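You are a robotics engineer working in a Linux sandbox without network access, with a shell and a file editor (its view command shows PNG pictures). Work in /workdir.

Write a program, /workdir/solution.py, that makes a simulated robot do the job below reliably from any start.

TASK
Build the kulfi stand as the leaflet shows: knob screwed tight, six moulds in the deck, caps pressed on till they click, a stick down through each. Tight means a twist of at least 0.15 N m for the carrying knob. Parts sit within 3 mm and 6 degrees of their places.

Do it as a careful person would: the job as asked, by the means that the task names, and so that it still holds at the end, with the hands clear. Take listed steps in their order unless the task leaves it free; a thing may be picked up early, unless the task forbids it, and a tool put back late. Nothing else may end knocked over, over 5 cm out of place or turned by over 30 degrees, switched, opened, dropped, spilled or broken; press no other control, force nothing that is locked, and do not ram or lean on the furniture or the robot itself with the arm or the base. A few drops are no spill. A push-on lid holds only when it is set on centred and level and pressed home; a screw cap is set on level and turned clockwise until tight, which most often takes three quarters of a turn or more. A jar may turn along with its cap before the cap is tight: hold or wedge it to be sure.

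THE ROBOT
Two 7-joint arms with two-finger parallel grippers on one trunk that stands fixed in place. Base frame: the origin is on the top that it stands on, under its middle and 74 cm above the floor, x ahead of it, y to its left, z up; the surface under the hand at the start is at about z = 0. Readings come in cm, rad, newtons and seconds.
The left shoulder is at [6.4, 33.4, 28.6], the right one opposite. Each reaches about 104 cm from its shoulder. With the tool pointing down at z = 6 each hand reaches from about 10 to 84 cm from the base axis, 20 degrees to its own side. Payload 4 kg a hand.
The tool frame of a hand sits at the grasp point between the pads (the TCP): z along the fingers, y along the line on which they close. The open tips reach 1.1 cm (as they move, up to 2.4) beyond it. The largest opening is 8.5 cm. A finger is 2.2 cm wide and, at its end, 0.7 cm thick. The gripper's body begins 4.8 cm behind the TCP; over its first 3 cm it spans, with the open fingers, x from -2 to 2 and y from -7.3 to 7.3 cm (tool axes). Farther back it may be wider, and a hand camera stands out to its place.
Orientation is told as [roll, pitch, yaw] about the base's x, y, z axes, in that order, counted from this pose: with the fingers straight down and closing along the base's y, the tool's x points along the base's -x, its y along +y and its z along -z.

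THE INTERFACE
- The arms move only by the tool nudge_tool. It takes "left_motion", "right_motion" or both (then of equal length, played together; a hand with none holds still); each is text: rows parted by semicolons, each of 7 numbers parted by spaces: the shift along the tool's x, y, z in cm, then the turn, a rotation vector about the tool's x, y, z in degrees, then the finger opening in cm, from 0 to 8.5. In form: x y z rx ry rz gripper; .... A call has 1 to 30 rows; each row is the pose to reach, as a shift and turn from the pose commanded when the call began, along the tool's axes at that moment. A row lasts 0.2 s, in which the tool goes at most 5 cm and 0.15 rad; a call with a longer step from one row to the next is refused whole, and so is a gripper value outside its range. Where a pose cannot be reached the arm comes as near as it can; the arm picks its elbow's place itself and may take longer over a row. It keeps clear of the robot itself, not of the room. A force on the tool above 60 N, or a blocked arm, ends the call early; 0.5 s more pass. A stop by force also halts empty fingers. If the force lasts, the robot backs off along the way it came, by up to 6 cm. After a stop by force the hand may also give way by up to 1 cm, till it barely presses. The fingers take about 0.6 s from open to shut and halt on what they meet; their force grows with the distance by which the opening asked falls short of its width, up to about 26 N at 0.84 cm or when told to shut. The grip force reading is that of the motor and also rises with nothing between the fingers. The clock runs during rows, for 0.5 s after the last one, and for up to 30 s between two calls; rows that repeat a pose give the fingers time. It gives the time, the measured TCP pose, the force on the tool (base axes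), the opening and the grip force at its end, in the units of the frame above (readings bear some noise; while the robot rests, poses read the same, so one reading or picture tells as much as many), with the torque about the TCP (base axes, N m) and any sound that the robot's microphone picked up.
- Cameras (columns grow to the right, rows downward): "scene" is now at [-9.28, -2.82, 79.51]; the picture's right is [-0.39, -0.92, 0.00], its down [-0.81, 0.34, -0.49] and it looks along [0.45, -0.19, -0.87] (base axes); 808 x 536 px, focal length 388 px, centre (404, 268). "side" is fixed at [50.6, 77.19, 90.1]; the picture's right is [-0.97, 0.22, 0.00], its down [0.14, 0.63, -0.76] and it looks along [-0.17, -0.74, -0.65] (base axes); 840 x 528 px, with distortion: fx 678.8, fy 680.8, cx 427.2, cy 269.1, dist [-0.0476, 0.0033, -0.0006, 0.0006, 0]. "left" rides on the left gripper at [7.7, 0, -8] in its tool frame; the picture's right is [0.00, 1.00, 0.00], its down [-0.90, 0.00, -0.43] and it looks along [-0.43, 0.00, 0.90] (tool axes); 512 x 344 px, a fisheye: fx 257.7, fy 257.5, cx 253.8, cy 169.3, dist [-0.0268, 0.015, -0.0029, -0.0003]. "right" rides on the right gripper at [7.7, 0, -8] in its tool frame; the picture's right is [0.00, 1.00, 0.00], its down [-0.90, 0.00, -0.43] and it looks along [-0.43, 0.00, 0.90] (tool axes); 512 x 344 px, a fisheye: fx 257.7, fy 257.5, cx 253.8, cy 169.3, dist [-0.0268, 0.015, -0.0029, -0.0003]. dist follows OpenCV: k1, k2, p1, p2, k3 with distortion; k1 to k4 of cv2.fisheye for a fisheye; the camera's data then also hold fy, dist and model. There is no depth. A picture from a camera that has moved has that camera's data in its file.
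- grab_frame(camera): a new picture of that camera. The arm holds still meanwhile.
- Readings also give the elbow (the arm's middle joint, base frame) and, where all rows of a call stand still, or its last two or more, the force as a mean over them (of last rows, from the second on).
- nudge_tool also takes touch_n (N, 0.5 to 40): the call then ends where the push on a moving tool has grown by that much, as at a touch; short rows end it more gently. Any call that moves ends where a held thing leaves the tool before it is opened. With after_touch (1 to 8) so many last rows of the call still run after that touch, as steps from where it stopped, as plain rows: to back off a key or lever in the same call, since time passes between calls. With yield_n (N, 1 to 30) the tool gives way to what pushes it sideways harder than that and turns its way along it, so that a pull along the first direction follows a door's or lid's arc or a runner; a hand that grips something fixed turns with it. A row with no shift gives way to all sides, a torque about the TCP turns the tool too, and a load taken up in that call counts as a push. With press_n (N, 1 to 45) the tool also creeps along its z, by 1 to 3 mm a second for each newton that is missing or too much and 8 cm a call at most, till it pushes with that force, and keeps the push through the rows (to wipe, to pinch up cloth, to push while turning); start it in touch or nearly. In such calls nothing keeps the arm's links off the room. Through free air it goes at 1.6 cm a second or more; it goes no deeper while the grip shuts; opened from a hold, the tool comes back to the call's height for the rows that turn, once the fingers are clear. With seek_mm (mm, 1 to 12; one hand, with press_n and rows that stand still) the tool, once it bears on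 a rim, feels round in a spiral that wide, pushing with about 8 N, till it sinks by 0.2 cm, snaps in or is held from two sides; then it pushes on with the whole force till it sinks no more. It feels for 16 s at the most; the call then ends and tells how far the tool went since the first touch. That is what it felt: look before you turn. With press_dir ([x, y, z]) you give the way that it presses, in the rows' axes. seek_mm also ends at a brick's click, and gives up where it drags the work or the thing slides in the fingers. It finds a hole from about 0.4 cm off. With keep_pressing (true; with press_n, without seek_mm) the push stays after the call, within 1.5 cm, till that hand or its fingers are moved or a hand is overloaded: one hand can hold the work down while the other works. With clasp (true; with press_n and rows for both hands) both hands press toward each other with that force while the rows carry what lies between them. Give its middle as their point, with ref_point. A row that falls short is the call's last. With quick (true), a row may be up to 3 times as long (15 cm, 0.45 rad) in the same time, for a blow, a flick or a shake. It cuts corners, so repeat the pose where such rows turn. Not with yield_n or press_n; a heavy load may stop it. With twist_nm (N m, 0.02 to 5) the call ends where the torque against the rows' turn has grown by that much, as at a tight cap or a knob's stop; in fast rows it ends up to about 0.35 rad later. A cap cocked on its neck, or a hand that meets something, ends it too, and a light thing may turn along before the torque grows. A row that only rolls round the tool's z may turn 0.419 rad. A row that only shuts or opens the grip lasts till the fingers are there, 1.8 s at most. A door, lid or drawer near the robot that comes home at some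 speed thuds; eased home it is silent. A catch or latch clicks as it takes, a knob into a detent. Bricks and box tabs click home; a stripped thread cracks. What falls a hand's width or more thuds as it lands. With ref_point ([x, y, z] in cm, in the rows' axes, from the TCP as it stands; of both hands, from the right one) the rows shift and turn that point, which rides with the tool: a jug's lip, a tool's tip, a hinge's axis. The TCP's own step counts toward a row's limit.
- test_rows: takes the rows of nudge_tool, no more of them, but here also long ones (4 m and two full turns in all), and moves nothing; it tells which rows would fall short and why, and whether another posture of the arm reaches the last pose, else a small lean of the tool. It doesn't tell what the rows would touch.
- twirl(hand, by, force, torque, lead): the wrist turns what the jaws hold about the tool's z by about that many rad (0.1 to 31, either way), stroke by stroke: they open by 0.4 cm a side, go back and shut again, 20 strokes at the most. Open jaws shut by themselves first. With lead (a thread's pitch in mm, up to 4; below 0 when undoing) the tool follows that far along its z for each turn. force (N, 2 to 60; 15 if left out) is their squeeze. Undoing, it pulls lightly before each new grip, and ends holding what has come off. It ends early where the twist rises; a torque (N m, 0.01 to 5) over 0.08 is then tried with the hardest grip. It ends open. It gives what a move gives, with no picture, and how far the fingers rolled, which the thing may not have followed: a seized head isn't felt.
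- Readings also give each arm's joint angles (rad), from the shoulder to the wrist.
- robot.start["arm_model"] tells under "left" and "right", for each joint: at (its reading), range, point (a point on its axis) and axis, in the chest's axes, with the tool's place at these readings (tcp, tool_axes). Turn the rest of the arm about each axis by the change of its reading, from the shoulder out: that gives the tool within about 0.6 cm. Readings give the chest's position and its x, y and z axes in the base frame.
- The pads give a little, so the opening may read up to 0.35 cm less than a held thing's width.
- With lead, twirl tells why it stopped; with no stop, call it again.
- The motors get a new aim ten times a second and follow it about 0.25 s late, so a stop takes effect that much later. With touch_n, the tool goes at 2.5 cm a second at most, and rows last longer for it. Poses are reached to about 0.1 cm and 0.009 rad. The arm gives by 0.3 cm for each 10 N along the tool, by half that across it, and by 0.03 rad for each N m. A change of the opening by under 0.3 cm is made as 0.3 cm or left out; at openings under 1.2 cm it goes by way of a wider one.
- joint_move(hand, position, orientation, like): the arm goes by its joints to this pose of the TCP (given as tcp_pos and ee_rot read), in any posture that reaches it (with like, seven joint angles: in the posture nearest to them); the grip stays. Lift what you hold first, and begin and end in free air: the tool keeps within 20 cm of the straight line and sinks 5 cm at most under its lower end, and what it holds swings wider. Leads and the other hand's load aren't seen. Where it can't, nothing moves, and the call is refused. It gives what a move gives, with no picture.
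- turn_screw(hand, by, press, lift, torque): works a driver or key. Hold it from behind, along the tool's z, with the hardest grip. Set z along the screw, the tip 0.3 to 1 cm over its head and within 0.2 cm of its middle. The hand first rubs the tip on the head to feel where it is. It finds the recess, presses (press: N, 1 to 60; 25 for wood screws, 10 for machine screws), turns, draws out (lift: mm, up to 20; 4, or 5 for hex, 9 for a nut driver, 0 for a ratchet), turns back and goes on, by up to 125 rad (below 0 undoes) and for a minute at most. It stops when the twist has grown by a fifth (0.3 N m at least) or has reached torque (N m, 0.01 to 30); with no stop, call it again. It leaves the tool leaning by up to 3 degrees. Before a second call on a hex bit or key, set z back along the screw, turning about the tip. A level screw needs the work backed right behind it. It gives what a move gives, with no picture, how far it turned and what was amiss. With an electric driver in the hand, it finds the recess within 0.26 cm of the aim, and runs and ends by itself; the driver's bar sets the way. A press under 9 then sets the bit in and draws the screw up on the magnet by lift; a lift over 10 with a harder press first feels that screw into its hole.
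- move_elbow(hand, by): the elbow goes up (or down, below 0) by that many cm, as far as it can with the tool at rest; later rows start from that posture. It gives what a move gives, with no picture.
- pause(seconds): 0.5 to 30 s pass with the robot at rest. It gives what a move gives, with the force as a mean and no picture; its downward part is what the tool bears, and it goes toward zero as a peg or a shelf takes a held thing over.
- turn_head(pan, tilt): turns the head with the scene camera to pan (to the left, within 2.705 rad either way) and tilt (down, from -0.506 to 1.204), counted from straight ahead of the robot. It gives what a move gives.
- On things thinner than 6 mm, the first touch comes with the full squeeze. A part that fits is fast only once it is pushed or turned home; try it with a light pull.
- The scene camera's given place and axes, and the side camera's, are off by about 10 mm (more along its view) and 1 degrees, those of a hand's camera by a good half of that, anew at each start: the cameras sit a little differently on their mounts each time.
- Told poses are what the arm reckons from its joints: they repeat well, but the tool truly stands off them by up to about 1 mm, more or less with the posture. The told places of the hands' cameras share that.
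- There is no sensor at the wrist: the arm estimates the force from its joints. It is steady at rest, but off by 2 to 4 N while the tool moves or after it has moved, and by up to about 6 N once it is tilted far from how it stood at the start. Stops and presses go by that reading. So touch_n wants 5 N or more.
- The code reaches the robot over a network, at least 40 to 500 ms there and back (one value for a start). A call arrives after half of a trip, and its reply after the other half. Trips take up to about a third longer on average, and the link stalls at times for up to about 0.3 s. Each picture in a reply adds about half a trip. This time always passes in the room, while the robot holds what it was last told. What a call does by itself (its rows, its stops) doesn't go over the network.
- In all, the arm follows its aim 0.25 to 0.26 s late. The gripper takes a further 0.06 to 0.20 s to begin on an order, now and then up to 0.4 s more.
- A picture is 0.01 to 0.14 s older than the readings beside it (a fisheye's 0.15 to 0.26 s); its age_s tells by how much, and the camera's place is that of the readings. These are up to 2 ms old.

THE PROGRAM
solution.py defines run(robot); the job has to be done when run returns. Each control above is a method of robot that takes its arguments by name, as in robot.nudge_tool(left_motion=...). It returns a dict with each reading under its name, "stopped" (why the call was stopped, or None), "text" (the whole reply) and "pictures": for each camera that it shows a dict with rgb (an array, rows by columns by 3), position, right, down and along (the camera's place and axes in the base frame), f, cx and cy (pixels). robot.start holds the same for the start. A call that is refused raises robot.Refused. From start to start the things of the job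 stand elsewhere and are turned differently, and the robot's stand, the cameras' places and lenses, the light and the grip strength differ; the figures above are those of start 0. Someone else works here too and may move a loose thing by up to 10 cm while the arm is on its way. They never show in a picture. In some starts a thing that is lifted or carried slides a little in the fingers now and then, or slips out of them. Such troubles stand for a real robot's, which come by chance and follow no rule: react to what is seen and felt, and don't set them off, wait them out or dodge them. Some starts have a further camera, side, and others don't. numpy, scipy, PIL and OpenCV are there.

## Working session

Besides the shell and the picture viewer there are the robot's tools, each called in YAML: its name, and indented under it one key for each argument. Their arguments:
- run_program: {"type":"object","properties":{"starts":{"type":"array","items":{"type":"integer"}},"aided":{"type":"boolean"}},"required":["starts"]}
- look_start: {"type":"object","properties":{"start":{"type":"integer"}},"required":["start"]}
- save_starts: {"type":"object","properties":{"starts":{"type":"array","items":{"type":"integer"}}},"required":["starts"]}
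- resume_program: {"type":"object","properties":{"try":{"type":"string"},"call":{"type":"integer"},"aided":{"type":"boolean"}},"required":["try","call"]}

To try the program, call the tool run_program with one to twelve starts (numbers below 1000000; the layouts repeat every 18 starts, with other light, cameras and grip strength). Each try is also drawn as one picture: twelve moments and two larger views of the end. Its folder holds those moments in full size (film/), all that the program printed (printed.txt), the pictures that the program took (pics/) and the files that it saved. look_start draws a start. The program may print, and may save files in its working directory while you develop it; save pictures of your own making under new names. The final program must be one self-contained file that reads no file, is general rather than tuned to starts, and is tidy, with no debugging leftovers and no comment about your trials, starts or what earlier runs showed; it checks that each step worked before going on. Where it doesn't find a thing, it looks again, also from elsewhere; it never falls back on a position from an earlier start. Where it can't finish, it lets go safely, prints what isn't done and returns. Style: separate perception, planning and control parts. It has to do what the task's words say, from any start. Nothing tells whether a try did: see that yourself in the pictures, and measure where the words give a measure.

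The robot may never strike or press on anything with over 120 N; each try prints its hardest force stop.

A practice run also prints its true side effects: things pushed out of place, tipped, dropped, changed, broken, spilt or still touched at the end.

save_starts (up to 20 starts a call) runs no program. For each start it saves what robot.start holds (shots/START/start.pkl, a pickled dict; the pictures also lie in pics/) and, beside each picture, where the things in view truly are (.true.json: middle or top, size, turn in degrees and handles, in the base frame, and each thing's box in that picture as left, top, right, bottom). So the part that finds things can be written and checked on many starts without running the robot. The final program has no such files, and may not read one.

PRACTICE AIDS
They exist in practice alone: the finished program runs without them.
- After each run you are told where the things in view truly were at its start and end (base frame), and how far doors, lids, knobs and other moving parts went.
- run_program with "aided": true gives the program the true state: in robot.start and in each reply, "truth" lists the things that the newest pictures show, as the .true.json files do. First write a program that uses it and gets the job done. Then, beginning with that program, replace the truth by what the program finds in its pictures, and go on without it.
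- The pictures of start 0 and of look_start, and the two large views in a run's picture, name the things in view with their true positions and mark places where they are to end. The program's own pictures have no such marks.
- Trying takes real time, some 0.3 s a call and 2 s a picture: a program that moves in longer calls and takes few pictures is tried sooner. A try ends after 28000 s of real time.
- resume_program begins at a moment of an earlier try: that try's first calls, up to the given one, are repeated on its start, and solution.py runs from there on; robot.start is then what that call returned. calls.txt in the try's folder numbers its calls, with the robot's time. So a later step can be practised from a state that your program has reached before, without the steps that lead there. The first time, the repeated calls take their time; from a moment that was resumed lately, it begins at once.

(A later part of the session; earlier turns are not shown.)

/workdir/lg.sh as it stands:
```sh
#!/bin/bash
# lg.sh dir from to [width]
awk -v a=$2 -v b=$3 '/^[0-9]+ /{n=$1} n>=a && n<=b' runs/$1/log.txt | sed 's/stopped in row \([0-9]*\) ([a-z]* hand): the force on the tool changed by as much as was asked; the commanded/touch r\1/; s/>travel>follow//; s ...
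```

run_program:
  starts: [0,2,3,4,5,6,7,8,9,10,11,12]
  aided: true

```text
start 0: the program ran to its end; ended at 896 s after 541 calls; force stops 0; side effects: none; picture: runs/013_start0/film.png
truly, at the start (base frame, cm): kulfi stand base middle [37.8, -23.0, 4.4], turned -90.0 degrees; six-hole deck middle [48.6, 7.3, 1.1], turned -91.0 degrees; kulfi mould middle [7.6, -13.6, 4.3], turned -83.0 degrees; bamboo stick middle [47.2, -48.8, 7.4], turned 85.0 degrees; kulfi mould middle [47.4, -6.7, 4.3], turned -73.0 degrees; bamboo stick middle [46.8, -53.3, 7.4], turned 85.0 degrees; kulfi mould middle [9.5, 3.3, 4.3], turned 13.0 degrees; bamboo stick middle [46.4, -57.8, 7.4], turned 85.0 degrees; kulfi mould middle [32.0, 1.2, 4.3], turned -90.0 degrees; bamboo stick middle [51.2, -49.2, 7.4], turned 85.0 degrees; kulfi mould middle [39.9, -9.3, 4.3], turned 159.0 degrees; bamboo stick middle [50.8, -53.6, 7.4], turned 85.0 degrees; kulfi mould middle [25.9, -3.1, 4.3], turned -86.0 degrees; bamboo stick middle [50.4, -58.1, 7.4], turned 85.0 degrees; carrying knob middle [42.8, -39.5, 1.4], turned -77.0 degrees; mould cap middle [15.2, -24.1, 1.0], turned 163.0 degrees
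truly, at the end (base frame, cm): kulfi stand base middle [37.8, -23.0, 4.4], turned -90.0 degrees; six-hole deck middle [37.8, -23.0, 6.5], turned -118.0 degrees; kulfi mould middle [37.9, -29.6, 4.9], turned 129.0 degrees; bamboo stick middle [43.5, -19.4, 7.8], turned 126.0 degrees; kulfi mould middle [43.4, -19.4, 4.9], turned -86.0 degrees; bamboo stick middle [32.2, -26.6, 7.8], turned 128.0 degrees; kulfi mould middle [43.6, -26.1, 4.9], turned -72.0 degrees; bamboo stick middle [38.1, -29.6, 7.8], turned 110.0 degrees; kulfi mould middle [32.2, -26.5, 4.9], turned -83.0 degrees; bamboo stick middle [37.5, -16.5, 7.8], turned 166.0 degrees; kulfi mould middle [37.5, -16.5, 4.9], turned -140.0 degrees; bamboo stick middle [32.0, -20.0, 7.8], turned 135.0 degrees; kulfi mould middle [31.9, -20.0, 4.9], turned -140.0 degrees; bamboo stick middle [43.7, -26.1, 7.8], turned 123.0 degrees; carrying knob middle [37.8, -23.0, 9.0], turned 58.0 degrees; mould cap middle [38.0, -29.6, 9.4], turned 121.0 degrees
The kulfi stand is built.

start 2: the program ran to its end; ended at 901 s after 556 calls; force stops 0; side effects: none; picture: runs/013_start2/film.png
truly, at the start (base frame, cm): kulfi stand base middle [42.0, 0.9, 4.4], turned -1.0 degrees; six-hole deck middle [41.6, 33.4, 1.1], turned 94.0 degrees; kulfi mould middle [13.8, 8.1, 4.3], turned 149.0 degrees; bamboo stick middle [42.4, -17.7, 7.4], turned 92.0 degrees; kulfi mould middle [10.1, 22.1, 4.3], turned 158.0 degrees; bamboo stick middle [42.6, -22.2, 7.4], turned 92.0 degrees; kulfi mould middle [24.0, 38.3, 4.3], turned -9.0 degrees; bamboo stick middle [42.8, -26.7, 7.4], turned 92.0 degrees; kulfi mould middle [36.3, 18.6, 4.3], turned 132.0 degrees; bamboo stick middle [46.4,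 -17.5, 7.4], turned 92.0 degrees; kulfi mould middle [27.1, 7.6, 4.3], turned -106.0 degrees; bamboo stick middle [46.6, -22.0, 7.4], turned 92.0 degrees; kulfi mould middle [25.5, 14.7, 4.3], turned 85.0 degrees; bamboo stick middle [46.8, -26.5, 7.4], turned 92.0 degrees; carrying knob middle [31.1, -12.4, 1.4], turned 66.0 degrees; mould cap middle [25.7, -29.0, 1.0], turned 113.0 degrees
truly, at the end (base frame, cm): kulfi stand base middle [42.0, 0.9, 4.4], turned -1.0 degrees; six-hole deck middle [42.0, 0.9, 6.5], turned 52.0 degrees; kulfi mould middle [36.8, 4.9, 4.9], turned -143.0 degrees; bamboo stick middle [42.6, -17.4, 7.4], turned 109.0 degrees; kulfi mould middle [41.0, -5.6, 4.9], turned 132.0 degrees; bamboo stick middle [36.7, 4.9, 7.8], turned 126.0 degrees; kulfi mould middle [35.8, -1.6, 4.9], turned -149.0 degrees; bamboo stick middle [35.8, -1.6, 7.8], turned 120.0 degrees; kulfi mould middle [48.2, 3.3, 4.9], turned 31.0 degrees; bamboo stick middle [47.2, -3.3, 7.8], turned 97.0 degrees; kulfi mould middle [47.2, -3.3, 4.9], turned -98.0 degrees; bamboo stick middle [48.2, 3.4, 7.8], turned 128.0 degrees; kulfi mould middle [42.9, 7.4, 4.9], turned 59.0 degrees; bamboo stick middle [42.9, 7.3, 7.8], turned 142.0 degrees; carrying knob middle [42.0, 0.9, 9.0], turned -153.0 degrees; mould cap middle [41.0, -5.6, 9.4], turned 162.0 degrees
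Setback: the cap has slid in the fingers.
Setback: the stick has slipped out of the fingers.
DEV skips []
The kulfi stand is built.

start 3: the program ran to its end; ended at 1139 s after 655 calls; force stops 0; side effects: none; picture: runs/013_start3/film.png
truly, at the start (base frame, cm): kulfi stand base middle [37.4, -17.7, 4.4], turned -88.0 degrees; six-hole deck middle [45.3, 12.2, 1.1], turned -91.0 degrees; kulfi mould middle [24.6, 21.0, 4.3], turned -4.0 degrees; bamboo stick middle [44.8, -32.9, 7.4], turned 82.0 degrees; kulfi mould middle [11.5, -4.5, 4.3], turned 37.0 degrees; bamboo stick middle [44.1, -37.4, 7.4], turned 82.0 degrees; kulfi mould middle [3.5, 8.1, 4.3], turned 88.0 degrees; bamboo stick middle [43.5, -41.8, 7.4], turned 82.0 degrees; kulfi mould middle [21.5, 0.6, 4.3], turned -179.0 degrees; bamboo stick middle [48.7, -33.5, 7.4], turned 82.0 degrees; kulfi mould middle [23.0, 7.5, 4.3], turned 133.0 degrees; bamboo stick middle [48.1, -37.9, 7.4], turned 82.0 degrees; kulfi mould middle [42.6, -1.9, 4.3], turned 132.0 degrees; bamboo stick middle [47.5, -42.4, 7.4], turned 82.0 degrees; carrying knob middle [49.6, -2.6, 1.4], turned -16.0 degrees; mould cap middle [18.4, -34.3, 1.0], turned -34.0 degrees
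truly, at the end (base frame, cm): kulfi stand base middle [37.4, -17.7, 4.4], turned -87.0 degrees; six-hole deck middle [37.4, -17.6, 6.5], turned -116.0 degrees; kulfi mould middle [31.8, -21.3, 4.9], turned -18.0 degrees; bamboo stick middle [43.3, -20.6, 7.8], turned 102.0 degrees; kulfi mould middle [31.5, -14.6, 4.9], turned 13.0 degrees; bamboo stick middle [31.8, -21.3, 7.8], turned 90.0 degrees; kulfi mould middle [37.7, -24.1, 4.9], turned 68.0 degrees; bamboo stick middle [37.8, -24.1, 7.8], turned 114.0 degrees; kulfi mould middle [42.8, -14.0, 4.9], turned 178.0 degrees; bamboo stick middle [42.8, -14.0, 7.8], turned 86.0 degrees; kulfi mould middle [36.9, -11.0, 4.9], turned 6.0 degrees; bamboo stick middle [36.9, -11.0, 7.8], turned 101.0 degrees; kulfi mould middle [43.3, -20.6, 4.9], turned 88.0 degrees; bamboo stick middle [31.5, -14.6, 7.8], turned 131.0 degrees; carrying knob middle [37.4, -17.7, 9.0], turned -51.0 degrees; mould cap middle [37.7, -24.1, 9.4], turned -20.0 degrees
Setback: the deck has slid in the fingers.
Setback: the knob has slid in the fingers.
Setback: the knob has slid in the fingers.
Setback: the knob has slid in the fingers.
Setback: the knob has slid in the fingers.
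Setback: the knob has slid in the fingers.
Setback: the knob has slid in the fingers.
Setback: the knob has slid in the fingers.
The kulfi stand is built.

start 4: the program ran to its end; ended at 929 s after 550 calls; force stops 0; side effects: none; picture: runs/013_start4/film.png
truly, at the start (base frame, cm): kulfi stand base middle [41.7, -30.2, 4.4], turned 166.0 degrees; six-hole deck middle [47.7, 1.3, 1.1], turned -92.0 degrees; kulfi mould middle [26.1, -17.3, 4.3], turned -158.0 degrees; bamboo stick middle [43.3, -45.6, 7.4], turned 92.0 degrees; kulfi mould middle [26.4, -26.3, 4.3], turned -97.0 degrees; bamboo stick middle [43.5, -50.1, 7.4], turned 92.0 degrees; kulfi mould middle [16.5, -13.7, 4.3], turned 152.0 degrees; bamboo stick middle [43.6, -54.6, 7.4], turned 92.0 degrees; kulfi mould middle [26.4, 7.9, 4.3], turned 44.0 degrees; bamboo stick middle [47.3, -45.5, 7.4], turned 92.0 degrees; kulfi mould middle [26.1, -5.1, 4.3], turned -60.0 degrees; bamboo stick middle [47.5, -50.0, 7.4], turned 92.0 degrees; kulfi mould middle [10.9, 0.0, 4.3], turned -112.0 degrees; bamboo stick middle [47.6, -54.5, 7.4], turned 92.0 degrees; carrying knob middle [25.8, -32.6, 1.4], turned 5.0 degrees; mould cap middle [27.0, -50.9, 1.0], turned -116.0 degrees
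truly, at the end (base frame, cm): kulfi stand base middle [41.7, -30.2, 4.4], turned 166.0 degrees; six-hole deck middle [41.7, -30.2, 6.5], turned -126.0 degrees; kulfi mould middle [47.6, -27.4, 4.9], turned 175.0 degrees; bamboo stick middle [42.3, -23.5, 7.8], turned 137.0 degrees; kulfi mould middle [41.0, -36.6, 4.9], turned 179.0 degrees; bamboo stick middle [36.3, -26.2, 7.8], turned 130.0 degrees; kulfi mould middle [47.0, -34.1, 4.9], turned 91.0 degrees; bamboo stick middle [35.6, -32.9, 7.8], turned 121.0 degrees; kulfi mould middle [36.3, -26.3, 4.9], turned -28.0 degrees; bamboo stick middle [47.7, -27.4, 7.8], turned 115.0 degrees; kulfi mould middle [42.3, -23.6, 4.9], turned 178.0 degrees; bamboo stick middle [41.1, -36.7, 7.8], turned 108.0 degrees; kulfi mould middle [35.6, -32.8, 4.9], turned -127.0 degrees; bamboo stick middle [47.0, -34.1, 7.8], turned 110.0 degrees; carrying knob middle [41.7, -30.2, 9.0], turned -161.0 degrees; mould cap middle [47.6, -27.4, 9.4], turned -74.0 degrees
The kulfi stand is built.

start 5: the program ran to its end; ended at 927 s after 520 calls; force stops 0; side effects: none; picture: runs/013_start5/film.png
truly, at the start (base frame, cm): kulfi stand base middle [39.5, -41.4, 4.4], turned 173.0 degrees; six-hole deck middle [45.5, -7.4, 1.1], turned -93.0 degrees; kulfi mould middle [34.9, -23.0, 4.3], turned -85.0 degrees; bamboo stick middle [42.9, -57.5, 7.4], turned 84.0 degrees; kulfi mould middle [15.2, -6.4, 4.3], turned 51.0 degrees; bamboo stick middle [42.4, -62.0, 7.4], turned 84.0 degrees; kulfi mould middle [24.8, -24.8, 4.3], turned -130.0 degrees; bamboo stick middle [42.0, -66.4, 7.4], turned 84.0 degrees; kulfi mould middle [29.2, -9.0, 4.3], turned 89.0 degrees; bamboo stick middle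 [46.9, -57.9, 7.4], turned 84.0 degrees; kulfi mould middle [21.5, -34.4, 4.3], turned -21.0 degrees; bamboo stick middle [46.4, -62.4, 7.4], turned 84.0 degrees; kulfi mould middle [12.6, -20.7, 4.3], turned -29.0 degrees; bamboo stick middle [45.9, -66.8, 7.4], turned 84.0 degrees; carrying knob middle [51.5, -75.8, 1.4], turned -154.0 degrees; mould cap middle [24.6, -75.2, 1.0], turned 0.0 degrees
truly, at the end (base frame, cm): kulfi stand base middle [39.4, -41.4, 4.4], turned 173.0 degrees; six-hole deck middle [39.5, -41.3, 6.5], turned -140.0 degrees; kulfi mould middle [45.9, -40.2, 4.9], turned -112.0 degrees; bamboo stick middle [46.0, -40.2, 7.8], turned 110.0 degrees; kulfi mould middle [35.1, -36.3, 4.9], turned -35.0 degrees; bamboo stick middle [33.0, -42.5, 7.8], turned 119.0 degrees; kulfi mould middle [33.1, -42.5, 4.9], turned -117.0 degrees; bamboo stick middle [43.8, -46.3, 7.8], turned 108.0 degrees; kulfi mould middle [41.7, -35.1, 4.9], turned -41.0 degrees; bamboo stick middle [41.6, -35.1, 7.8], turned 135.0 degrees; kulfi mould middle [37.2, -47.5, 4.9], turned -101.0 degrees; bamboo stick middle [35.2, -36.3, 7.8], turned 113.0 degrees; kulfi mould middle [43.8, -46.3, 4.9], turned -111.0 degrees; bamboo stick middle [37.2, -47.5, 7.8], turned 77.0 degrees; carrying knob middle [39.4, -41.4, 9.0], turned -144.0 degrees; mould cap middle [33.1, -42.5, 9.4], turned -59.0 degrees
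The kulfi stand is built.

start 6: the program ran to its end; ended at 1099 s after 680 calls; force stops 0; side effects: none; picture: runs/013_start6/film.png
truly, at the start (base frame, cm): kulfi stand base middle [35.6, -6.0, 4.4], turned -88.0 degrees; six-hole deck middle [43.1, 27.2, 1.1], turned -93.0 degrees; kulfi mould middle [11.9, -0.5, 4.3], turned -129.0 degrees; bamboo stick middle [35.9, -27.4, 7.4], turned 98.0 degrees; kulfi mould middle [13.9, 20.3, 4.3], turned -56.0 degrees; bamboo stick middle [36.5, -31.9, 7.4], turned 98.0 degrees; kulfi mould middle [17.2, 13.0, 4.3], turned -72.0 degrees; bamboo stick middle [37.2, -36.3, 7.4], turned 98.0 degrees; kulfi mould middle [20.6, 0.0, 4.3], turned -126.0 degrees; bamboo stick middle [39.8, -26.8, 7.4], turned 98.0 degrees; kulfi mould middle [36.9, 9.5, 4.3], turned 88.0 degrees; bamboo stick middle [40.5, -31.3, 7.4], turned 98.0 degrees; kulfi mould middle [25.0, 19.6, 4.3], turned -167.0 degrees; bamboo stick middle [41.1, -35.7, 7.4], turned 98.0 degrees; carrying knob middle [44.8, 9.4, 1.4], turned -82.0 degrees; mould cap middle [11.0, -9.4, 1.0], turned 70.0 degrees
truly, at the end (base frame, cm): kulfi stand base middle [35.6, -5.8, 4.4], turned -88.0 degrees; six-hole deck middle [35.7, -5.7, 6.5], turned -137.0 degrees; kulfi mould middle [29.2, -7.2, 4.9], turned -40.0 degrees; bamboo stick middle [37.7, 0.6, 7.8], turned 169.0 degrees; kulfi mould middle [40.3, -10.5, 4.9], turned -76.0 degrees; bamboo stick middle [31.1, -0.9, 7.8], turned 148.0 degrees; kulfi mould middle [31.1, -1.0, 4.9], turned -31.0 degrees; bamboo stick middle [29.2, -7.2, 7.8], turned 139.0 degrees; kulfi mould middle [37.7, 0.6, 4.9], turned -163.0 degrees; bamboo stick middle [42.2, -4.1, 7.8], turned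 127.0 degrees; kulfi mould middle [42.1, -4.2, 4.9], turned 114.0 degrees; bamboo stick middle [33.8, -12.1, 7.8], turned 156.0 degrees; kulfi mould middle [33.9, -12.0, 4.9], turned 144.0 degrees; bamboo stick middle [40.3, -10.6, 7.8], turned 139.0 degrees; carrying knob middle [35.6, -5.8, 9.0], turned 120.0 degrees; mould cap middle [31.1, -1.0, 9.4], turned 31.0 degrees
Setback: the knob has slid in the fingers.
Setback: the knob has slid in the fingers.
Setback: the knob has slid in the fingers.
Setback: the knob has slid in the fingers.
Setback: the knob has slid in the fingers.
Setback: the knob has slid in the fingers.
Setback: the knob has slid in the fingers.
Setback: the right hand didn't get where it was sent.
Setback: the cap has slid in the fingers.
The kulfi stand is built.

start 7: the program ran to its end; ended at 879 s after 448 calls; force stops 0; side effects: none; picture: runs/013_start7/film.png
truly, at the start (base frame, cm): kulfi stand base middle [40.9, -30.0, 4.4], turned -97.0 degrees; six-hole deck middle [48.4, 1.8, 1.1], turned -90.0 degrees; kulfi mould middle [23.7, 5.4, 4.3], turned 60.0 degrees; bamboo stick middle [41.9, -48.8, 7.4], turned 93.0 degrees; kulfi mould middle [18.3, -10.4, 4.3], turned -156.0 degrees; bamboo stick middle [42.1, -53.3, 7.4], turned 93.0 degrees; kulfi mould middle [28.0, -7.9, 4.3], turned -41.0 degrees; bamboo stick middle [42.3, -57.8, 7.4], turned 93.0 degrees; kulfi mould middle [39.7, -12.6, 4.3], turned 13.0 degrees; bamboo stick middle [45.9, -48.6, 7.4], turned 93.0 degrees; kulfi mould middle [49.1, -13.2, 4.3], turned -49.0 degrees; bamboo stick middle [46.1, -53.1, 7.4], turned 93.0 degrees; kulfi mould middle [25.9, -19.5, 4.3], turned -11.0 degrees; bamboo stick middle [46.3, -57.6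, 7.4], turned 93.0 degrees; carrying knob middle [51.8, -44.0, 1.4], turned 125.0 degrees; mould cap middle [27.5, -63.9, 1.0], turned -107.0 degrees
truly, at the end (base frame, cm): kulfi stand base middle [40.9, -30.0, 4.4], turned -97.0 degrees; six-hole deck middle [40.9, -30.0, 6.5], turned -125.0 degrees; kulfi mould middle [27.7, -3.4, 1.8], turned -15.0 degrees; bamboo stick middle [46.3, -33.7, 7.8], turned 116.0 degrees; kulfi mould middle [34.9, -32.9, 4.9], turned -160.0 degrees; bamboo stick middle [35.5, -26.2, 7.8], turned 148.0 degrees; kulfi mould middle [35.4, -26.2, 4.9], turned -100.0 degrees; bamboo stick middle [42.3, -57.8, 7.4], turned 93.0 degrees; kulfi mould middle [46.8, -27.1, 4.9], turned 36.0 degrees; bamboo stick middle [46.8, -27.1, 7.8], turned 134.0 degrees; kulfi mould middle [46.3, -33.7, 4.9], turned -84.0 degrees; bamboo stick middle [41.4, -23.4, 7.8], turned 110.0 degrees; kulfi mould middle [41.4, -23.4, 4.9], turned -111.0 degrees; bamboo stick middle [34.9, -32.9, 7.8], turned 124.0 degrees; carrying knob middle [40.9, -30.0, 9.0], turned 175.0 degrees; mould cap middle [41.4, -23.4, 9.4], turned -74.0 degrees
Setback: the mould has slipped out of the fingers.
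DEV skips ['mould']
The kulfi stand is built.

start 8: the program ran to its end; ended at 824 s after 502 calls; force stops 0; side effects: none; picture: runs/013_start8/film.png
truly, at the start (base frame, cm): kulfi stand base middle [36.8, -29.0, 4.4], turned -91.0 degrees; six-hole deck middle [42.7, 2.4, 1.1], turned -97.0 degrees; kulfi mould middle [18.1, -18.2, 4.3], turned -157.0 degrees; bamboo stick middle [43.3, -49.4, 7.4], turned 95.0 degrees; kulfi mould middle [31.2, -12.6, 4.3], turned 130.0 degrees; bamboo stick middle [43.6, -53.9, 7.4], turned 95.0 degrees; kulfi mould middle [1.2, -12.7, 4.3], turned 7.0 degrees; bamboo stick middle [44.0, -58.4, 7.4], turned 95.0 degrees; kulfi mould middle [14.8, -36.5, 4.3], turned 74.0 degrees; bamboo stick middle [47.3, -49.1, 7.4], turned 95.0 degrees; kulfi mould middle [38.9, -12.3, 4.3], turned 81.0 degrees; bamboo stick middle [47.6, -53.6, 7.4], turned 95.0 degrees; kulfi mould middle [24.4, -0.3, 4.3], turned 86.0 degrees; bamboo stick middle [48.0, -58.0, 7.4], turned 95.0 degrees; carrying knob middle [55.8, -59.3, 1.4], turned 154.0 degrees; mould cap middle [27.5, -46.9, 1.0], turned 0.0 degrees
truly, at the end (base frame, cm): kulfi stand base middle [36.8, -29.1, 4.4], turned -91.0 degrees; six-hole deck middle [36.9, -29.1, 6.5], turned -136.0 degrees; kulfi mould middle [30.5, -30.7, 4.9], turned -167.0 degrees; bamboo stick middle [43.2, -27.5, 7.8], turned 127.0 degrees; kulfi mould middle [38.7, -22.7, 4.9], turned 17.0 degrees; bamboo stick middle [30.6, -30.8, 7.8], turned 153.0 degrees; kulfi mould middle [41.3, -33.8, 4.9], turned -46.0 degrees; bamboo stick middle [41.3, -33.8, 7.8], turned 117.0 degrees; kulfi mould middle [35.0, -35.3, 4.9], turned 23.0 degrees; bamboo stick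 middle [38.6, -22.8, 7.8], turned 157.0 degrees; kulfi mould middle [43.2, -27.5, 4.9], turned 55.0 degrees; bamboo stick middle [32.2, -24.3, 7.8], turned 139.0 degrees; kulfi mould middle [32.2, -24.3, 4.9], turned 8.0 degrees; bamboo stick middle [35.1, -35.3, 7.8], turned 86.0 degrees; carrying knob middle [36.8, -29.1, 9.0], turned -71.0 degrees; mould cap middle [43.2, -27.5, 9.4], turned 16.0 degrees
The kulfi stand is built.

start 9: the program ran to its end; ended at 907 s after 560 calls; force stops 0; side effects: none; picture: runs/013_start9/film.png
truly, at the start (base frame, cm): kulfi stand base middle [39.5, -9.2, 4.4], turned -86.0 degrees; six-hole deck middle [49.5, 23.2, 1.1], turned -89.0 degrees; kulfi mould middle [33.6, 9.8, 4.3], turned -12.0 degrees; bamboo stick middle [34.7, -32.4, 7.4], turned 100.0 degrees; kulfi mould middle [40.8, 6.4, 4.3], turned 6.0 degrees; bamboo stick middle [35.4, -36.8, 7.4], turned 100.0 degrees; kulfi mould middle [29.7, 21.7, 4.3], turned -106.0 degrees; bamboo stick middle [36.2, -41.3, 7.4], turned 100.0 degrees; kulfi mould middle [18.5, -7.0, 4.3], turned -6.0 degrees; bamboo stick middle [38.6, -31.7, 7.4], turned 100.0 degrees; kulfi mould middle [14.5, 6.0, 4.3], turned 66.0 degrees; bamboo stick middle [39.4, -36.1, 7.4], turned 100.0 degrees; kulfi mould middle [22.5, 10.3, 4.3], turned -11.0 degrees; bamboo stick middle [40.2, -40.6, 7.4], turned 100.0 degrees; carrying knob middle [46.4, -27.8, 1.4], turned 0.0 degrees; mould cap middle [15.2, -44.3, 1.0], turned 49.0 degrees
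truly, at the end (base frame, cm): kulfi stand base middle [39.3, -8.8, 4.4], turned -94.0 degrees; six-hole deck middle [39.4, -8.7, 6.5], turned -133.0 degrees; kulfi mould middle [40.8, -2.4, 4.9], turned 40.0 degrees; bamboo stick middle [45.6, -6.9, 7.8], turned -158.0 degrees; kulfi mould middle [45.6, -6.8, 4.9], turned 38.0 degrees; bamboo stick middle [40.8, -2.3, 7.8], turned 150.0 degrees; kulfi mould middle [37.7, -15.2, 4.9], turned -133.0 degrees; bamboo stick middle [37.8, -15.3, 7.8], turned 108.0 degrees; kulfi mould middle [44.3, -13.2, 4.9], turned -78.0 degrees; bamboo stick middle [44.2, -13.1, 7.8], turned 126.0 degrees; kulfi mould middle [33.0, -10.7, 4.9], turned 39.0 degrees; bamboo stick middle [34.5, -4.3, 7.8], turned -177.0 degrees; kulfi mould middle [34.5, -4.2, 4.9], turned -92.0 degrees; bamboo stick middle [33.1, -10.7, 7.8], turned 151.0 degrees; carrying knob middle [39.3, -8.8, 9.0], turned 57.0 degrees; mould cap middle [33.0, -10.7, 9.4], turned 140.0 degrees
The kulfi stand is built.

start 10: the program ran to its end; ended at 939 s after 582 calls; force stops 0; side effects: none; picture: runs/013_start10/film.png
truly, at the start (base frame, cm): kulfi stand base middle [39.7, -54.1, 4.4], turned -170.0 degrees; six-hole deck middle [48.4, -17.3, 1.1], turned -97.0 degrees; kulfi mould middle [13.7, -20.9, 4.3], turned 14.0 degrees; bamboo stick middle [42.8, -70.5, 7.4], turned 90.0 degrees; kulfi mould middle [34.9, -33.0, 4.3], turned -53.0 degrees; bamboo stick middle [42.8, -75.0, 7.4], turned 90.0 degrees; kulfi mould middle [28.4, -13.4, 4.3], turned -6.0 degrees; bamboo stick middle [42.8, -79.5, 7.4], turned 90.0 degrees; kulfi mould middle [23.8, -28.7, 4.3], turned 108.0 degrees; bamboo stick middle [46.8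, -70.5, 7.4], turned 90.0 degrees; kulfi mould middle [16.8, -7.5, 4.3], turned -136.0 degrees; bamboo stick middle [46.8, -75.0, 7.4], turned 90.0 degrees; kulfi mould middle [23.8, -42.8, 4.3], turned 114.0 degrees; bamboo stick middle [46.8, -79.5, 7.4], turned 90.0 degrees; carrying knob middle [46.9, -35.8, 1.4], turned -15.0 degrees; mould cap middle [26.4, -75.7, 1.0], turned 133.0 degrees
truly, at the end (base frame, cm): kulfi stand base middle [39.7, -54.1, 4.4], turned -170.0 degrees; six-hole deck middle [39.8, -54.1, 6.5], turned -147.0 degrees; kulfi mould middle [43.4, -59.7, 4.9], turned -68.0 degrees; bamboo stick middle [46.4, -53.8, 7.8], turned 109.0 degrees; kulfi mould middle [46.3, -53.8, 4.9], turned -81.0 degrees; bamboo stick middle [36.2, -48.5, 7.8], turned 113.0 degrees; kulfi mould middle [42.8, -48.2, 4.9], turned -138.0 degrees; bamboo stick middle [36.8, -59.9, 7.8], turned 79.0 degrees; kulfi mould middle [33.2, -54.3, 4.9], turned 124.0 degrees; bamboo stick middle [42.8, -48.1, 7.8], turned 110.0 degrees; kulfi mould middle [36.2, -48.5, 4.9], turned 132.0 degrees; bamboo stick middle [33.1, -54.4, 7.8], turned 98.0 degrees; kulfi mould middle [36.7, -59.9, 4.9], turned 53.0 degrees; bamboo stick middle [43.4, -59.6, 7.8], turned 116.0 degrees; carrying knob middle [39.7, -54.1, 9.0], turned 112.0 degrees; mould cap middle [42.8, -48.2, 9.4], turned 166.0 degrees
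Setback: the cap has slid in the fingers.
Setback: the cap has slid in the fingers.
Setback: the cap has slid in the fingers.
The kulfi stand is built.

start 11: the program ran to its end; ended at 676 s after 385 calls; force stops 0; side effects: none; picture: runs/013_start11/film.png
truly, at the start (base frame, cm): kulfi stand base middle [40.3, -20.8, 4.4], turned -87.0 degrees; six-hole deck middle [51.4, 13.1, 1.1], turned -94.0 degrees; kulfi mould middle [25.1, -24.6, 4.3], turned 179.0 degrees; bamboo stick middle [44.2, -37.1, 7.4], turned 99.0 degrees; kulfi mould middle [29.5, 4.2, 4.3], turned 32.0 degrees; bamboo stick middle [44.9, -41.5, 7.4], turned 99.0 degrees; kulfi mould middle [8.2, 18.5, 4.3], turned -173.0 degrees; bamboo stick middle [45.6, -46.0, 7.4], turned 99.0 degrees; kulfi mould middle [26.1, -34.8, 4.3], turned -122.0 degrees; bamboo stick middle [48.1, -36.5, 7.4], turned 99.0 degrees; kulfi mould middle [40.0, -3.5, 4.3], turned -23.0 degrees; bamboo stick middle [48.8, -40.9, 7.4], turned 99.0 degrees; kulfi mould middle [23.8, -7.0, 4.3], turned -173.0 degrees; bamboo stick middle [49.5, -45.4, 7.4], turned 99.0 degrees; carrying knob middle [13.4, -40.1, 1.4], turned -160.0 degrees; mould cap middle [25.4, -16.1, 1.0], turned 175.0 degrees
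truly, at the end (base frame, cm): kulfi stand base middle [40.3, -20.8, 4.4], turned -87.0 degrees; six-hole deck middle [40.4, -20.8, 6.5], turned -123.0 degrees; kulfi mould middle [25.1, -24.6, 4.3], turned 179.0 degrees; bamboo stick middle [44.2, -37.1, 7.4], turned 99.0 degrees; kulfi mould middle [29.5, 4.2, 4.3], turned 32.0 degrees; bamboo stick middle [44.9, -41.5, 7.4], turned 99.0 degrees; kulfi mould middle [8.2, 18.5, 4.3], turned -173.0 degrees; bamboo stick middle [45.6, -46.0, 7.4], turned 99.0 degrees; kulfi mould middle [26.1, -34.8, 4.3], turned -122.0 degrees; bamboo stick middle [48.1, -36.5, 7.4], turned 99.0 degrees; kulfi mould middle [40.0, -3.5, 4.3], turned -23.0 degrees; bamboo stick middle [48.8, -40.9, 7.4], turned 99.0 degrees; kulfi mould middle [23.8, -7.0, 4.3], turned -173.0 degrees; bamboo stick middle [49.5, -45.4, 7.4], turned 99.0 degrees; carrying knob middle [13.4, -40.1, 1.4], turned -160.0 degrees; mould cap middle [25.4, -16.1, 1.0], turned 175.0 degrees
Setback: the knob wasn't where it had been.
Setback: the knob wasn't where it had been.
Setback: the knob wasn't where it had been.
Setback: the knob wasn't where it had been.
Setback: the knob wasn't where it had been.
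Setback: the knob wasn't where it had been.
Setback: the knob wasn't where it had been.
Setback: the knob wasn't where it had been.
Setback: the knob wasn't where it had been.
Stopped: the same step fails again and again. Not done: knob, mould, cap, stick.

start 12: the program ran to its end; ended at 932 s after 533 calls; force stops 0; side effects: none; picture: runs/013_start12/film.png
truly, at the start (base frame, cm): kulfi stand base middle [37.8, -38.0, 4.4], turned -90.0 degrees; six-hole deck middle [52.5, -7.5, 1.1], turned -88.0 degrees; kulfi mould middle [20.0, -31.8, 4.3], turned -57.0 degrees; bamboo stick middle [45.1, -56.9, 7.4], turned 81.0 degrees; kulfi mould middle [24.5, -19.6, 4.3], turned -152.0 degrees; bamboo stick middle [44.4, -61.3, 7.4], turned 81.0 degrees; kulfi mould middle [31.1, -9.9, 4.3], turned -130.0 degrees; bamboo stick middle [43.6, -65.8, 7.4], turned 81.0 degrees; kulfi mould middle [11.4, -21.5, 4.3], turned 156.0 degrees; bamboo stick middle [49.0, -57.5, 7.4], turned 81.0 degrees; kulfi mould middle [37.6, -24.6, 4.3], turned -176.0 degrees; bamboo stick middle [48.3, -62.0, 7.4], turned 81.0 degrees; kulfi mould middle [22.8, -9.2, 4.3], turned 92.0 degrees; bamboo stick middle [47.6, -66.4, 7.4], turned 81.0 degrees; carrying knob middle [36.3, -63.1, 1.4], turned -103.0 degrees; mould cap middle [18.7, -75.0, 1.0], turned -50.0 degrees
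truly, at the end (base frame, cm): kulfi stand base middle [37.8, -37.7, 4.4], turned -91.0 degrees; six-hole deck middle [37.8, -37.7, 6.5], turned -127.0 degrees; kulfi mould middle [31.7, -40.2, 4.9], turned -10.0 degrees; bamboo stick middle [43.8, -35.1, 7.8], turned 109.0 degrees; kulfi mould middle [32.5, -33.7, 4.9], turned 157.0 degrees; bamboo stick middle [38.6, -31.0, 7.8], turned 110.0 degrees; kulfi mould middle [43.8, -35.0, 4.9], turned -118.0 degrees; bamboo stick middle [32.6, -33.7, 7.8], turned 119.0 degrees; kulfi mould middle [37.1, -44.2, 4.9], turned 25.0 degrees; bamboo stick middle [43.1, -41.6, 7.8], turned 98.0 degrees; kulfi mould middle [43.0, -41.6, 4.9], turned 100.0 degrees; bamboo stick middle [31.7, -40.2, 7.8], turned 99.0 degrees; kulfi mould middle [38.5, -31.1, 4.9], turned -27.0 degrees; bamboo stick middle [37.1, -44.1, 7.8], turned 97.0 degrees; carrying knob middle [37.8, -37.7, 9.0], turned 161.0 degrees; mould cap middle [32.5, -33.7, 9.4], turned 106.0 degrees
The kulfi stand is built.
```

```bash
cd /workdir && for s in 2 3 6 10; do echo == $s; grep -B1 "look offset" runs/013_start$s/log.txt | grep seen_in | grep -v "sup 1.00\|sup 0.9" | sed 's/   # seen_in //' | cut -c1-110; done; echo; grep -m12 "seen_in knob\|find_again" runs/013_start11/log.txt | cut -c1-150
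```

```text
== 2
deck at [29.41, -13.27] z16.38: [29.41, -13.23] yaw -0.671 g -0.04 sup 0.82 seen 0.56
knob at [41.68, -4.02] z11.52: [41.74, -3.95] yaw 2.942 g -0.18 sup 0.83 seen 0.75
mould at [39.15, 2.33] z13.02: NOT [39.0, 2.07] yaw -2.534 g -0.04 sup 0.19 seen 0.60
cap at [49.82, -1.38] z13.15: [49.92, -1.39] yaw 1.743 g -0.03 sup 0.84 seen 0.62
cap at [45.22, 3.02] z13.15: NOT [45.12, 3.13] yaw -0.806 g -0.13 sup 0.55 seen 0.65
cap at [36.11, -4.84] z12.98: [36.07, -4.85] yaw 0.860 g -0.03 sup 0.80 seen 0.64
== 3
deck at [29.03, -0.78] z16.57: NOT [29.06, -0.91] yaw -0.463 g -0.06 sup 0.49 seen 0.59
deck at [29.15, -0.76] z16.47: [29.16, -0.95] yaw -0.479 g -0.07 sup 0.56 seen 0.59
knob at [41.85, -20.16] z11.41: NOT [42.05, -20.11] yaw 2.250 g -0.24 sup 0.82 seen 0.79
knob at [41.93, -20.09] z11.55: NOT [42.02, -20.01] yaw 3.651 g -0.24 sup 0.78 seen 0.75
knob at [41.94, -20.11] z11.45: NOT [42.01, -19.99] yaw 5.258 g -0.24 sup 0.83 seen 0.74
knob at [41.99, -20.03] z11.49: NOT [42.05, -19.95] yaw 6.672 g -0.23 sup 0.82 seen 0.76
knob at [41.99, -20.11] z11.53: NOT [42.13, -20.0] yaw 8.080 g -0.24 sup 0.82 seen 0.79
knob at [41.97, -20.13] z11.46: NOT [42.04, -20.01] yaw 9.496 g -0.24 sup 0.85 seen 0.75
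knob at [41.87, -20.13] z11.46: NOT [42.01, -20.1] yaw 10.901 g -0.23 sup 0.81 seen 0.79
knob at [41.96, -20.04] z11.44: [42.12, -20.0] yaw 12.515 g -0.22 sup 0.79 seen 0.78
mould at [34.14, -7.07] z13.03: [34.15, -7.23] yaw -2.158 g -0.08 sup 0.87 seen 0.64
cap at [28.92, -19.26] z13.09: [29.08, -19.29] yaw 1.850 g -0.09 sup 0.86 seen 0.58
cap at [32.88, -24.65] z13.05: [32.92, -24.78] yaw 0.186 g -0.09 sup 0.80 seen 0.61
== 6
deck at [20.31, -17.48] z16.44: [20.23, -17.59] yaw 0.227 g -0.02 sup 0.73 seen 0.59
knob at [34.21, -10.82] z11.51: [34.2, -11.04] yaw 3.831 g -0.17 sup 0.85 seen 0.82
knob at [34.3, -10.81] z11.43: [34.27, -11.07] yaw 3.834 g -0.18 sup 0.78 seen 0.82
knob at [34.17, -10.9] z11.45: NOT [34.31, -10.9] yaw 3.836 g 0.19 sup 0.58 seen 0.62
knob at [34.22, -10.84] z11.49: [34.16, -11.16] yaw 3.840 g -0.17 sup 0.80 seen 0.82
knob at [34.29, -10.82] z11.55: NOT [34.39, -10.78] yaw 3.846 g 0.21 sup 0.56 seen 0.60
knob at [34.31, -10.85] z11.49: [34.26, -11.09] yaw 3.859 g -0.18 sup 0.82 seen 0.79
knob at [34.35, -10.8] z11.47: NOT [34.4, -10.71] yaw 3.878 g 0.14 sup 0.53 seen 0.62
knob at [34.22, -10.92] z11.48: [34.2, -11.11] yaw 3.869 g -0.17 sup 0.82 seen 0.78
cap at [29.14, -10.2] z12.99: [29.15, -10.22] yaw -1.620 g -0.03 sup 0.70 seen 0.65
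cap at [37.77, -12.83] z13.28: NOT [37.8, -12.75] yaw -0.521 g -0.13 sup 0.24 seen 0.76
cap at [36.58, -14.03] z13.13: [36.58, -14.01] yaw -0.332 g -0.04 sup 0.76 seen 0.64
== 10
deck at [49.7, -38.05] z16.34: [49.66, -38.03] yaw 0.056 g -0.01 sup 0.68 seen 0.60
knob at [40.08, -59.19] z11.53: [40.09, -59.17] yaw 2.704 g -0.18 sup 0.76 seen 0.76
cap at [33.58, -49.43] z13.24: NOT [33.49, -49.41] yaw 0.684 g -0.05 sup 0.67 seen 0.60
cap at [33.56, -49.27] z13.09: [33.39, -49.25] yaw -0.124 g -0.07 sup 0.72 seen 0.60
cap at [32.39, -57.4] z13.14: NOT [32.33, -57.46] yaw 0.339 g -0.05 sup 0.68 seen 0.61
cap at [32.31, -57.41] z13.07: NOT [32.28, -57.46] yaw 0.531 g -0.04 sup 0.70 seen 0.60
cap at [32.42, -57.5] z13.04: [32.39, -57.56] yaw 0.749 g -0.05 sup 0.70 seen 0.61
cap at [39.01, -62.5] z13.13: [39.05, -62.52] yaw 0.522 g -0.04 sup 0.78 seen 0.62

   # seen_in knob at [13.62, -40.11] z0.00: [13.45, -40.1] yaw -0.000 g -0.14 sup 0.79 seen 1.00
   # seen_in knob at [13.45, -40.1] z0.00: NOT [13.47, -40.02] yaw -0.000 g -0.11 sup 0.50 seen 1.00
   # find_again knob False [13.45, -40.1]
   # seen_in knob at [13.59, -40.08] z0.00: [13.4, -40.06] yaw -0.000 g -0.14 sup 0.83 seen 1.00
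   # seen_in knob at [13.4, -40.06] z0.00: NOT [13.48, -40.1] yaw -0.000 g -0.13 sup 0.56 seen 1.00
   # find_again knob False [13.4, -40.06]
   # seen_in knob at [13.59, -40.12] z0.00: [13.46, -40.09] yaw 0.000 g -0.14 sup 0.76 seen 1.00
   # seen_in knob at [13.46, -40.09] z0.00: NOT [13.74, -39.87] yaw -0.000 g 0.14 sup 0.43 seen 1.00
   # find_again knob False [13.46, -40.09]
   # seen_in knob at [13.63, -40.1] z0.00: [13.46, -40.1] yaw -0.000 g -0.14 sup 0.89 seen 1.00
   # seen_in knob at [13.46, -40.1] z0.00: NOT [13.56, -39.99] yaw -0.000 g -0.01 sup 0.53 seen 1.00
   # find_again knob False [13.46, -40.1]
```

```bash
cd /workdir && for s in 2 7; do grep -B4 -A4 "slipped out" runs/013_start$s/log.txt | grep -v PIC | cut -c1-330; done; grep -B4 "didn't get where" runs/013_start6/log.txt | cut -c1-250
```

```text
479 766s work>fit_stick>fetch>pick>go>follow r [42.63, -17.8, 16.29] F [-1.0, 2.0, 0.0] Mz 0.15 w 2.39 q3 -0.3 q7 1.1 e67    T stick [42.4, -17.7] z0.6 y92.0 t0
480 768s work>fit_stick>fetch>pick>lower r [42.62, -17.77, 13.84] F [-1.0, 2.0, 3.0] Mz -0.11 w 2.39 q3 -0.3 q7 1.0 e67 {'touch_n': 6.0}   T stick [42.4, -17.7] z0.6 y92.0 t0
481 769s work>fit_stick>fetch>pick>seize>grip r [42.59, -17.77, 13.83] F [-2.0, 2.0, 3.0] Mz -0.19 w 0.57 q3 -0.3 q7 1.0 e67    T stick [42.5, -17.7] z0.6 y92.0 t1
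482 770s work>fit_stick>fetch>pick>rise r [42.58, -17.74, 20.38] F [-1.0, 1.0, 1.0] Mz 0.10 w 0.0 q3 -0.3 q7 1.1 e68  STOP stopped in row 4 (right hand): the held thing left the tool; the commanded pose is now the measured   T stick [42.7, -17.7] z0.6 y92.0 t3 ALL 
!! Setback: the stick has slipped out of the fingers.
483 772s work>rise r [42.51, -17.73, 25.36] F [-0.0, 2.0, 1.0] Mz 0.01 w 0.0 q3 -0.3 q7 1.1 e69    T stick [42.7, -17.7] z0.6 y92.0 t3
484 776s work>search>look_from>travel>follow r [42.61, -17.76, 23.97] F [-0.0, 1.0, 2.0] Mz -0.07 w 8.48 q3 -0.1 q7 -0.0 e69    T stick [42.7, -17.7] z0.6 y92.0 t3 ALL 
486 780s work>search>look_from>travel>follow r [42.59, -17.66, 30.01] F [-1.0, 1.0, 2.0] Mz -0.07 w 8.48 q3 -0.5 q7 1.9 e69    T stick [42.7, -17.7] z0.6 y92.0 t3 ALL 
220 478s work>fit_mould>fetch>pick>lower r [23.66, 5.42, 8.65] F [-1.0, 0.0, 1.0] Mz 0.03 w 5.99 q3 -0.4 q7 -0.3 e63 {'touch_n': 6.0}   T mould [23.7, 5.4] z0.0 y60.0 t0
221 480s work>fit_mould>fetch>pick>seize>grip r [23.67, 5.44, 8.69] F [-1.0, -0.0, 1.0] Mz 0.04 w 4.37 q3 -0.4 q7 -0.3 e63    T mould [23.7, 5.4] z0.0 y60.0 t0
222 481s work>fit_mould>fetch>pick>rise r [23.69, 5.38, 11.79] F [-1.0, -1.0, -0.0] Mz -0.20 w 4.37 q3 -0.4 q7 -0.2 e65    T mould [23.7, 5.3] z3.1 y60.0 t0
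223 483s work>fit_mould>insert>sight>look_from>travel>follow r [32.11, -3.31, 18.78] F [-2.0, -1.0, 1.0] Mz -0.10 w 1.11 q3 -0.3 q7 -0.4 e68  STOP stopped in row 7 (right hand): the held thing left the tool; the commanded pose is now the measured   ALL mould [28.8, -0.9] z[-0.1, 9.8] y27.0 t17
!! Setback: the mould has slipped out of the fingers.
224 484s work>rise r [32.13, -3.33, 23.82] F [-1.0, -1.0, 0.0] Mz -0.10 w 0.0 q3 -0.3 q7 -0.4 e69   
225 487s work>search>look_from>travel>follow r [32.05, -3.28, 24.05] F [-1.0, -1.0, -0.0] Mz -0.13 w 8.51 q3 -0.3 q7 -0.1 e69    ALL mould [27.7, -3.4] z[-1.8, 5.4] y-15.0 t83
227 492s work>search>look_from>travel>follow r [32.09, -3.31, 29.98] F [-2.0, -1.0, -0.0] Mz -0.18 w 8.51 q3 -0.7 q7 1.8 e69    ALL mould [27.7, -3.4] z[-1.8, 5.4] y-15.0 t83
544 883s work>fit_cap>fetch>pick>seize>grip r [25.81, -42.66, 3.66] F [0.0, -2.0, 2.0] Mz 0.12 w 1.6 q3 -0.1 q7 -0.2 e59   
545 884s work>fit_cap>fetch>pick>rise r [25.83, -42.66, 6.75] F [-0.0, 1.0, -2.0] Mz 0.03 w 1.6 q3 -0.2 q7 -0.0 e63   
546 887s work>fit_cap>fetch>set_down>travel>follow r [43.32, -40.53, 17.21] F [-3.0, 0.0, -1.0] Mz 0.12 w 1.6 q3 -0.0 q7 0.2 e59   
547 889s work>fit_cap>fetch>set_down>travel>follow r [46.09, -38.61, 17.38] F [0.0, 0.0, -0.0] Mz 0.17 w 1.6 q3 0.0 q7 0.0 e56  STOP stopped in row 4 (right hand): the arm was blocked (hand on something outside); the commanded pose i 
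!! Setback: the right hand didn't get where it was sent.
```

```bash
cd /workdir && cat ds.py && ./lg.sh 013_start6 536 556 220 | sed 's/work>//; s/fit_cap>//' | grep -v "seen_in\|^   # cap" ; ls runs/013_start6/pics | head -5; ls runs/013_start6/pics | wc -l
```

```text
"""Offline helpers: pictures of runs and true layouts."""
import json,glob,numpy as np,cv2
def pic(f):
    d=json.load(open(f[:-4]+'.json'));d['rgb']=cv2.imread(f)[...,::-1].copy();return d
def truth(s):
    T={}
    for f in glob.glob(f'/workdir/shots/{s%18}/pics/*.true.json'):
        for t in json.load(open(f))['things']: T[(t['name'],tuple(t['centre']))]=t
    out={}
    for (n,c),t in T.items(): out.setdefault(n.split()[-1],[]).append([c[0],c[1],t['yaw']])
    return {k:np.array(v) for k,v in out.items()}
def tile(ims,n):
    h=max(i.shape[0] for i in ims);w=max(i.shape[1] for i in ims)
    ims=[cv2.copyMakeBorder(i,0,h-i.shape[0],0,w-i.shape[1],0) for i in ims]
    while len(ims)%n: ims.append(ims[0]*0)
    return np.vstack([np.hstack(ims[i:i+n]) for i in range(0,len(ims),n)])
   # transfer cap [25.58,-43.54] cost 9.9 right twist 1.8 lean -0.65 stop [54.73,-34.52,3.73]
538 876s cap>fetch>pick>follow r [25.72,-42.68,15.76] F [0,-1,0] Mz 0.03 w 3.59 q3 -0.3 q7 0.4 e69   
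540 878s cap>fetch>pick>go>follow r [25.8,-42.57,7.77] F [-1,-1,-1] Mz 0.22 w 3.59 q3 -0.2 q7 0.0 e63   
542 879s cap>fetch>pick>go>follow r [25.79,-42.66,6.26] F [1,-0,1] Mz 0.12 w 3.59 q3 -0.2 q7 -0.0 e62   
543 881s cap>fetch>pick>lower r [25.81,-42.66,3.64] F [1,-2,2] Mz 0.07 w 3.59 q3 -0.1 q7 -0.2 e59 {t6.0}  
544 883s cap>fetch>pick>seize>grip r [25.81,-42.66,3.66] F [0,-2,2] Mz 0.12 w 1.6 q3 -0.1 q7 -0.2 e59   
545 884s cap>fetch>pick>rise r [25.83,-42.66,6.75] F [-0,1,-2] Mz 0.03 w 1.6 q3 -0.2 q7 -0.0 e63   
546 887s cap>fetch>set_down r [43.32,-40.53,17.21] F [-3,0,-1] Mz 0.12 w 1.6 q3 -0.0 q7 0.2 e59   
547 889s cap>fetch>set_down r [46.09,-38.61,17.38] F [0,0,-0] Mz 0.17 w 1.6 q3 0.0 q7 0.0 e56  STOP stopped in row 4 (right hand): the arm was blocked (hand on something outside); the commanded pose i 
!! Setback: the right hand didn't get where it was sent.
548 890s rise r [46.06,-38.64,22.39] F [-0,-1,-1] Mz -0.04 w 1.6 q3 0.0 q7 0.0 e58   
549 893s cap>insert>sight>look_from r [36.65,-13.95,16.68] F [-0,1,0] Mz -0.09 w 1.6 q3 -0.3 q7 0.1 e68   
   # look offset [1.58,-0,3.4]
   # mould at [40.27,-10.44] z0.60: [40.25,-10.51] yaw -0.306 g -0.01 sup 1.00 seen 0.86
551 895s cap>insert>sight r [40.3,-10.53,16.59] F [-1,-1,1] Mz 0.10 w 1.6 q3 -0.3 q7 0.1 e67    T mould [40.4,-10.5] z0.6 y-75.0 t0
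552 896s cap>insert>put_aside>rise r [40.23,-10.52,20.66] F [-2,0,-1] Mz -0.05 w 1.6 q3 -0.3 q7 0.1 e68    T mould [40.4,-10.5] z0.6 y-75.0 t0
553 899s cap>insert>put_aside>set_down r [35.97,14.04,6.53] F [-1,-0,2] Mz 0.09 w 1.6 q3 -0.3 q7 -0.0 e56   
554 902s cap>insert>put_aside>set_down>lower r [36.04,14.13,4.8] F [-2,3,-1] Mz -0.02 w 1.6 q3 -0.3 q7 -0.0 e55 {t6.0} STOP touch r10 
555 903s cap>insert>put_aside>set_down>release>grip r [36.01,14.01,4.83] F [-1,1,-2] Mz -0.05 w 3.59 q3 -0.3 q7 -0.0 e55   
556 904s cap>insert>put_aside>set_down>rise r [36.02,14,10.92] F [-1,0,-1] Mz -0.12 w 3.59 q3 -0.3 q7 -0.0 e58   
!! Setback: the cap has slid in the fingers.
000_left.json
000_left.png
000_right.json
000_right.png
000_scene.json
276
```

```bash
cd /workdir && ls runs/013_start6/pics | tail -30 | tr '\n' ' '; sed -n 545,549p runs/013_start6/calls.txt | cut -c1-200; grep "chart" runs/013_start6/log.txt | cut -c1-700; ls runs/013_start6/film
```

```text
653_right.json 653_right.png 655_right.json 655_right.png 661_right.json 661_right.png 670_right.json 670_right.png 672_right.json 672_right.png 678_right.json 678_right.png 686_right.json 686_right.png 688_right.json 688_right.png 694_right.json 694_right.png 704_right.json 704_right.png 706_right.json 706_right.png 712_right.json 712_right.png 720_right.json 720_right.png 722_right.json 722_right.png 728_right.json 728_right.png 545 883.8 s nudge_tool
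546 887.0 s nudge_tool
547 889.1 s nudge_tool
548 890.2 s nudge_tool
549 893.3 s nudge_tool
   # chart deck [43.1, 27.2] 0.76; base [35.5, -5.9] 0.74; block [38.5, -31.5] 0.71; mould [36.8, 9.4] 0.88; mould [17.1, 13.0] 0.83; mould [25.0, 19.6] 0.83; mould [13.9, 20.3] 0.75; mould [20.6, 0.0] 0.67; mould [11.9, -0.5] 0.67; cap [22.3, -34.3] 0.90; cap [16.2, -19.5] 0.86; cap [25.6, -43.5] 0.85; cap [55.9, -33.3] 0.83; cap [4.6, -19.2] 0.82; cap [10.9, -9.4] 0.81; knob [44.8, 9.4] 0.85
00_0s.png
01_45s.png
02_93s.png
03_136s.png
04_196s.png
05_273s.png
06_379s.png
07_525s.png
08_721s.png
09_843s.png
10_988s.png
11_1099s.png
```

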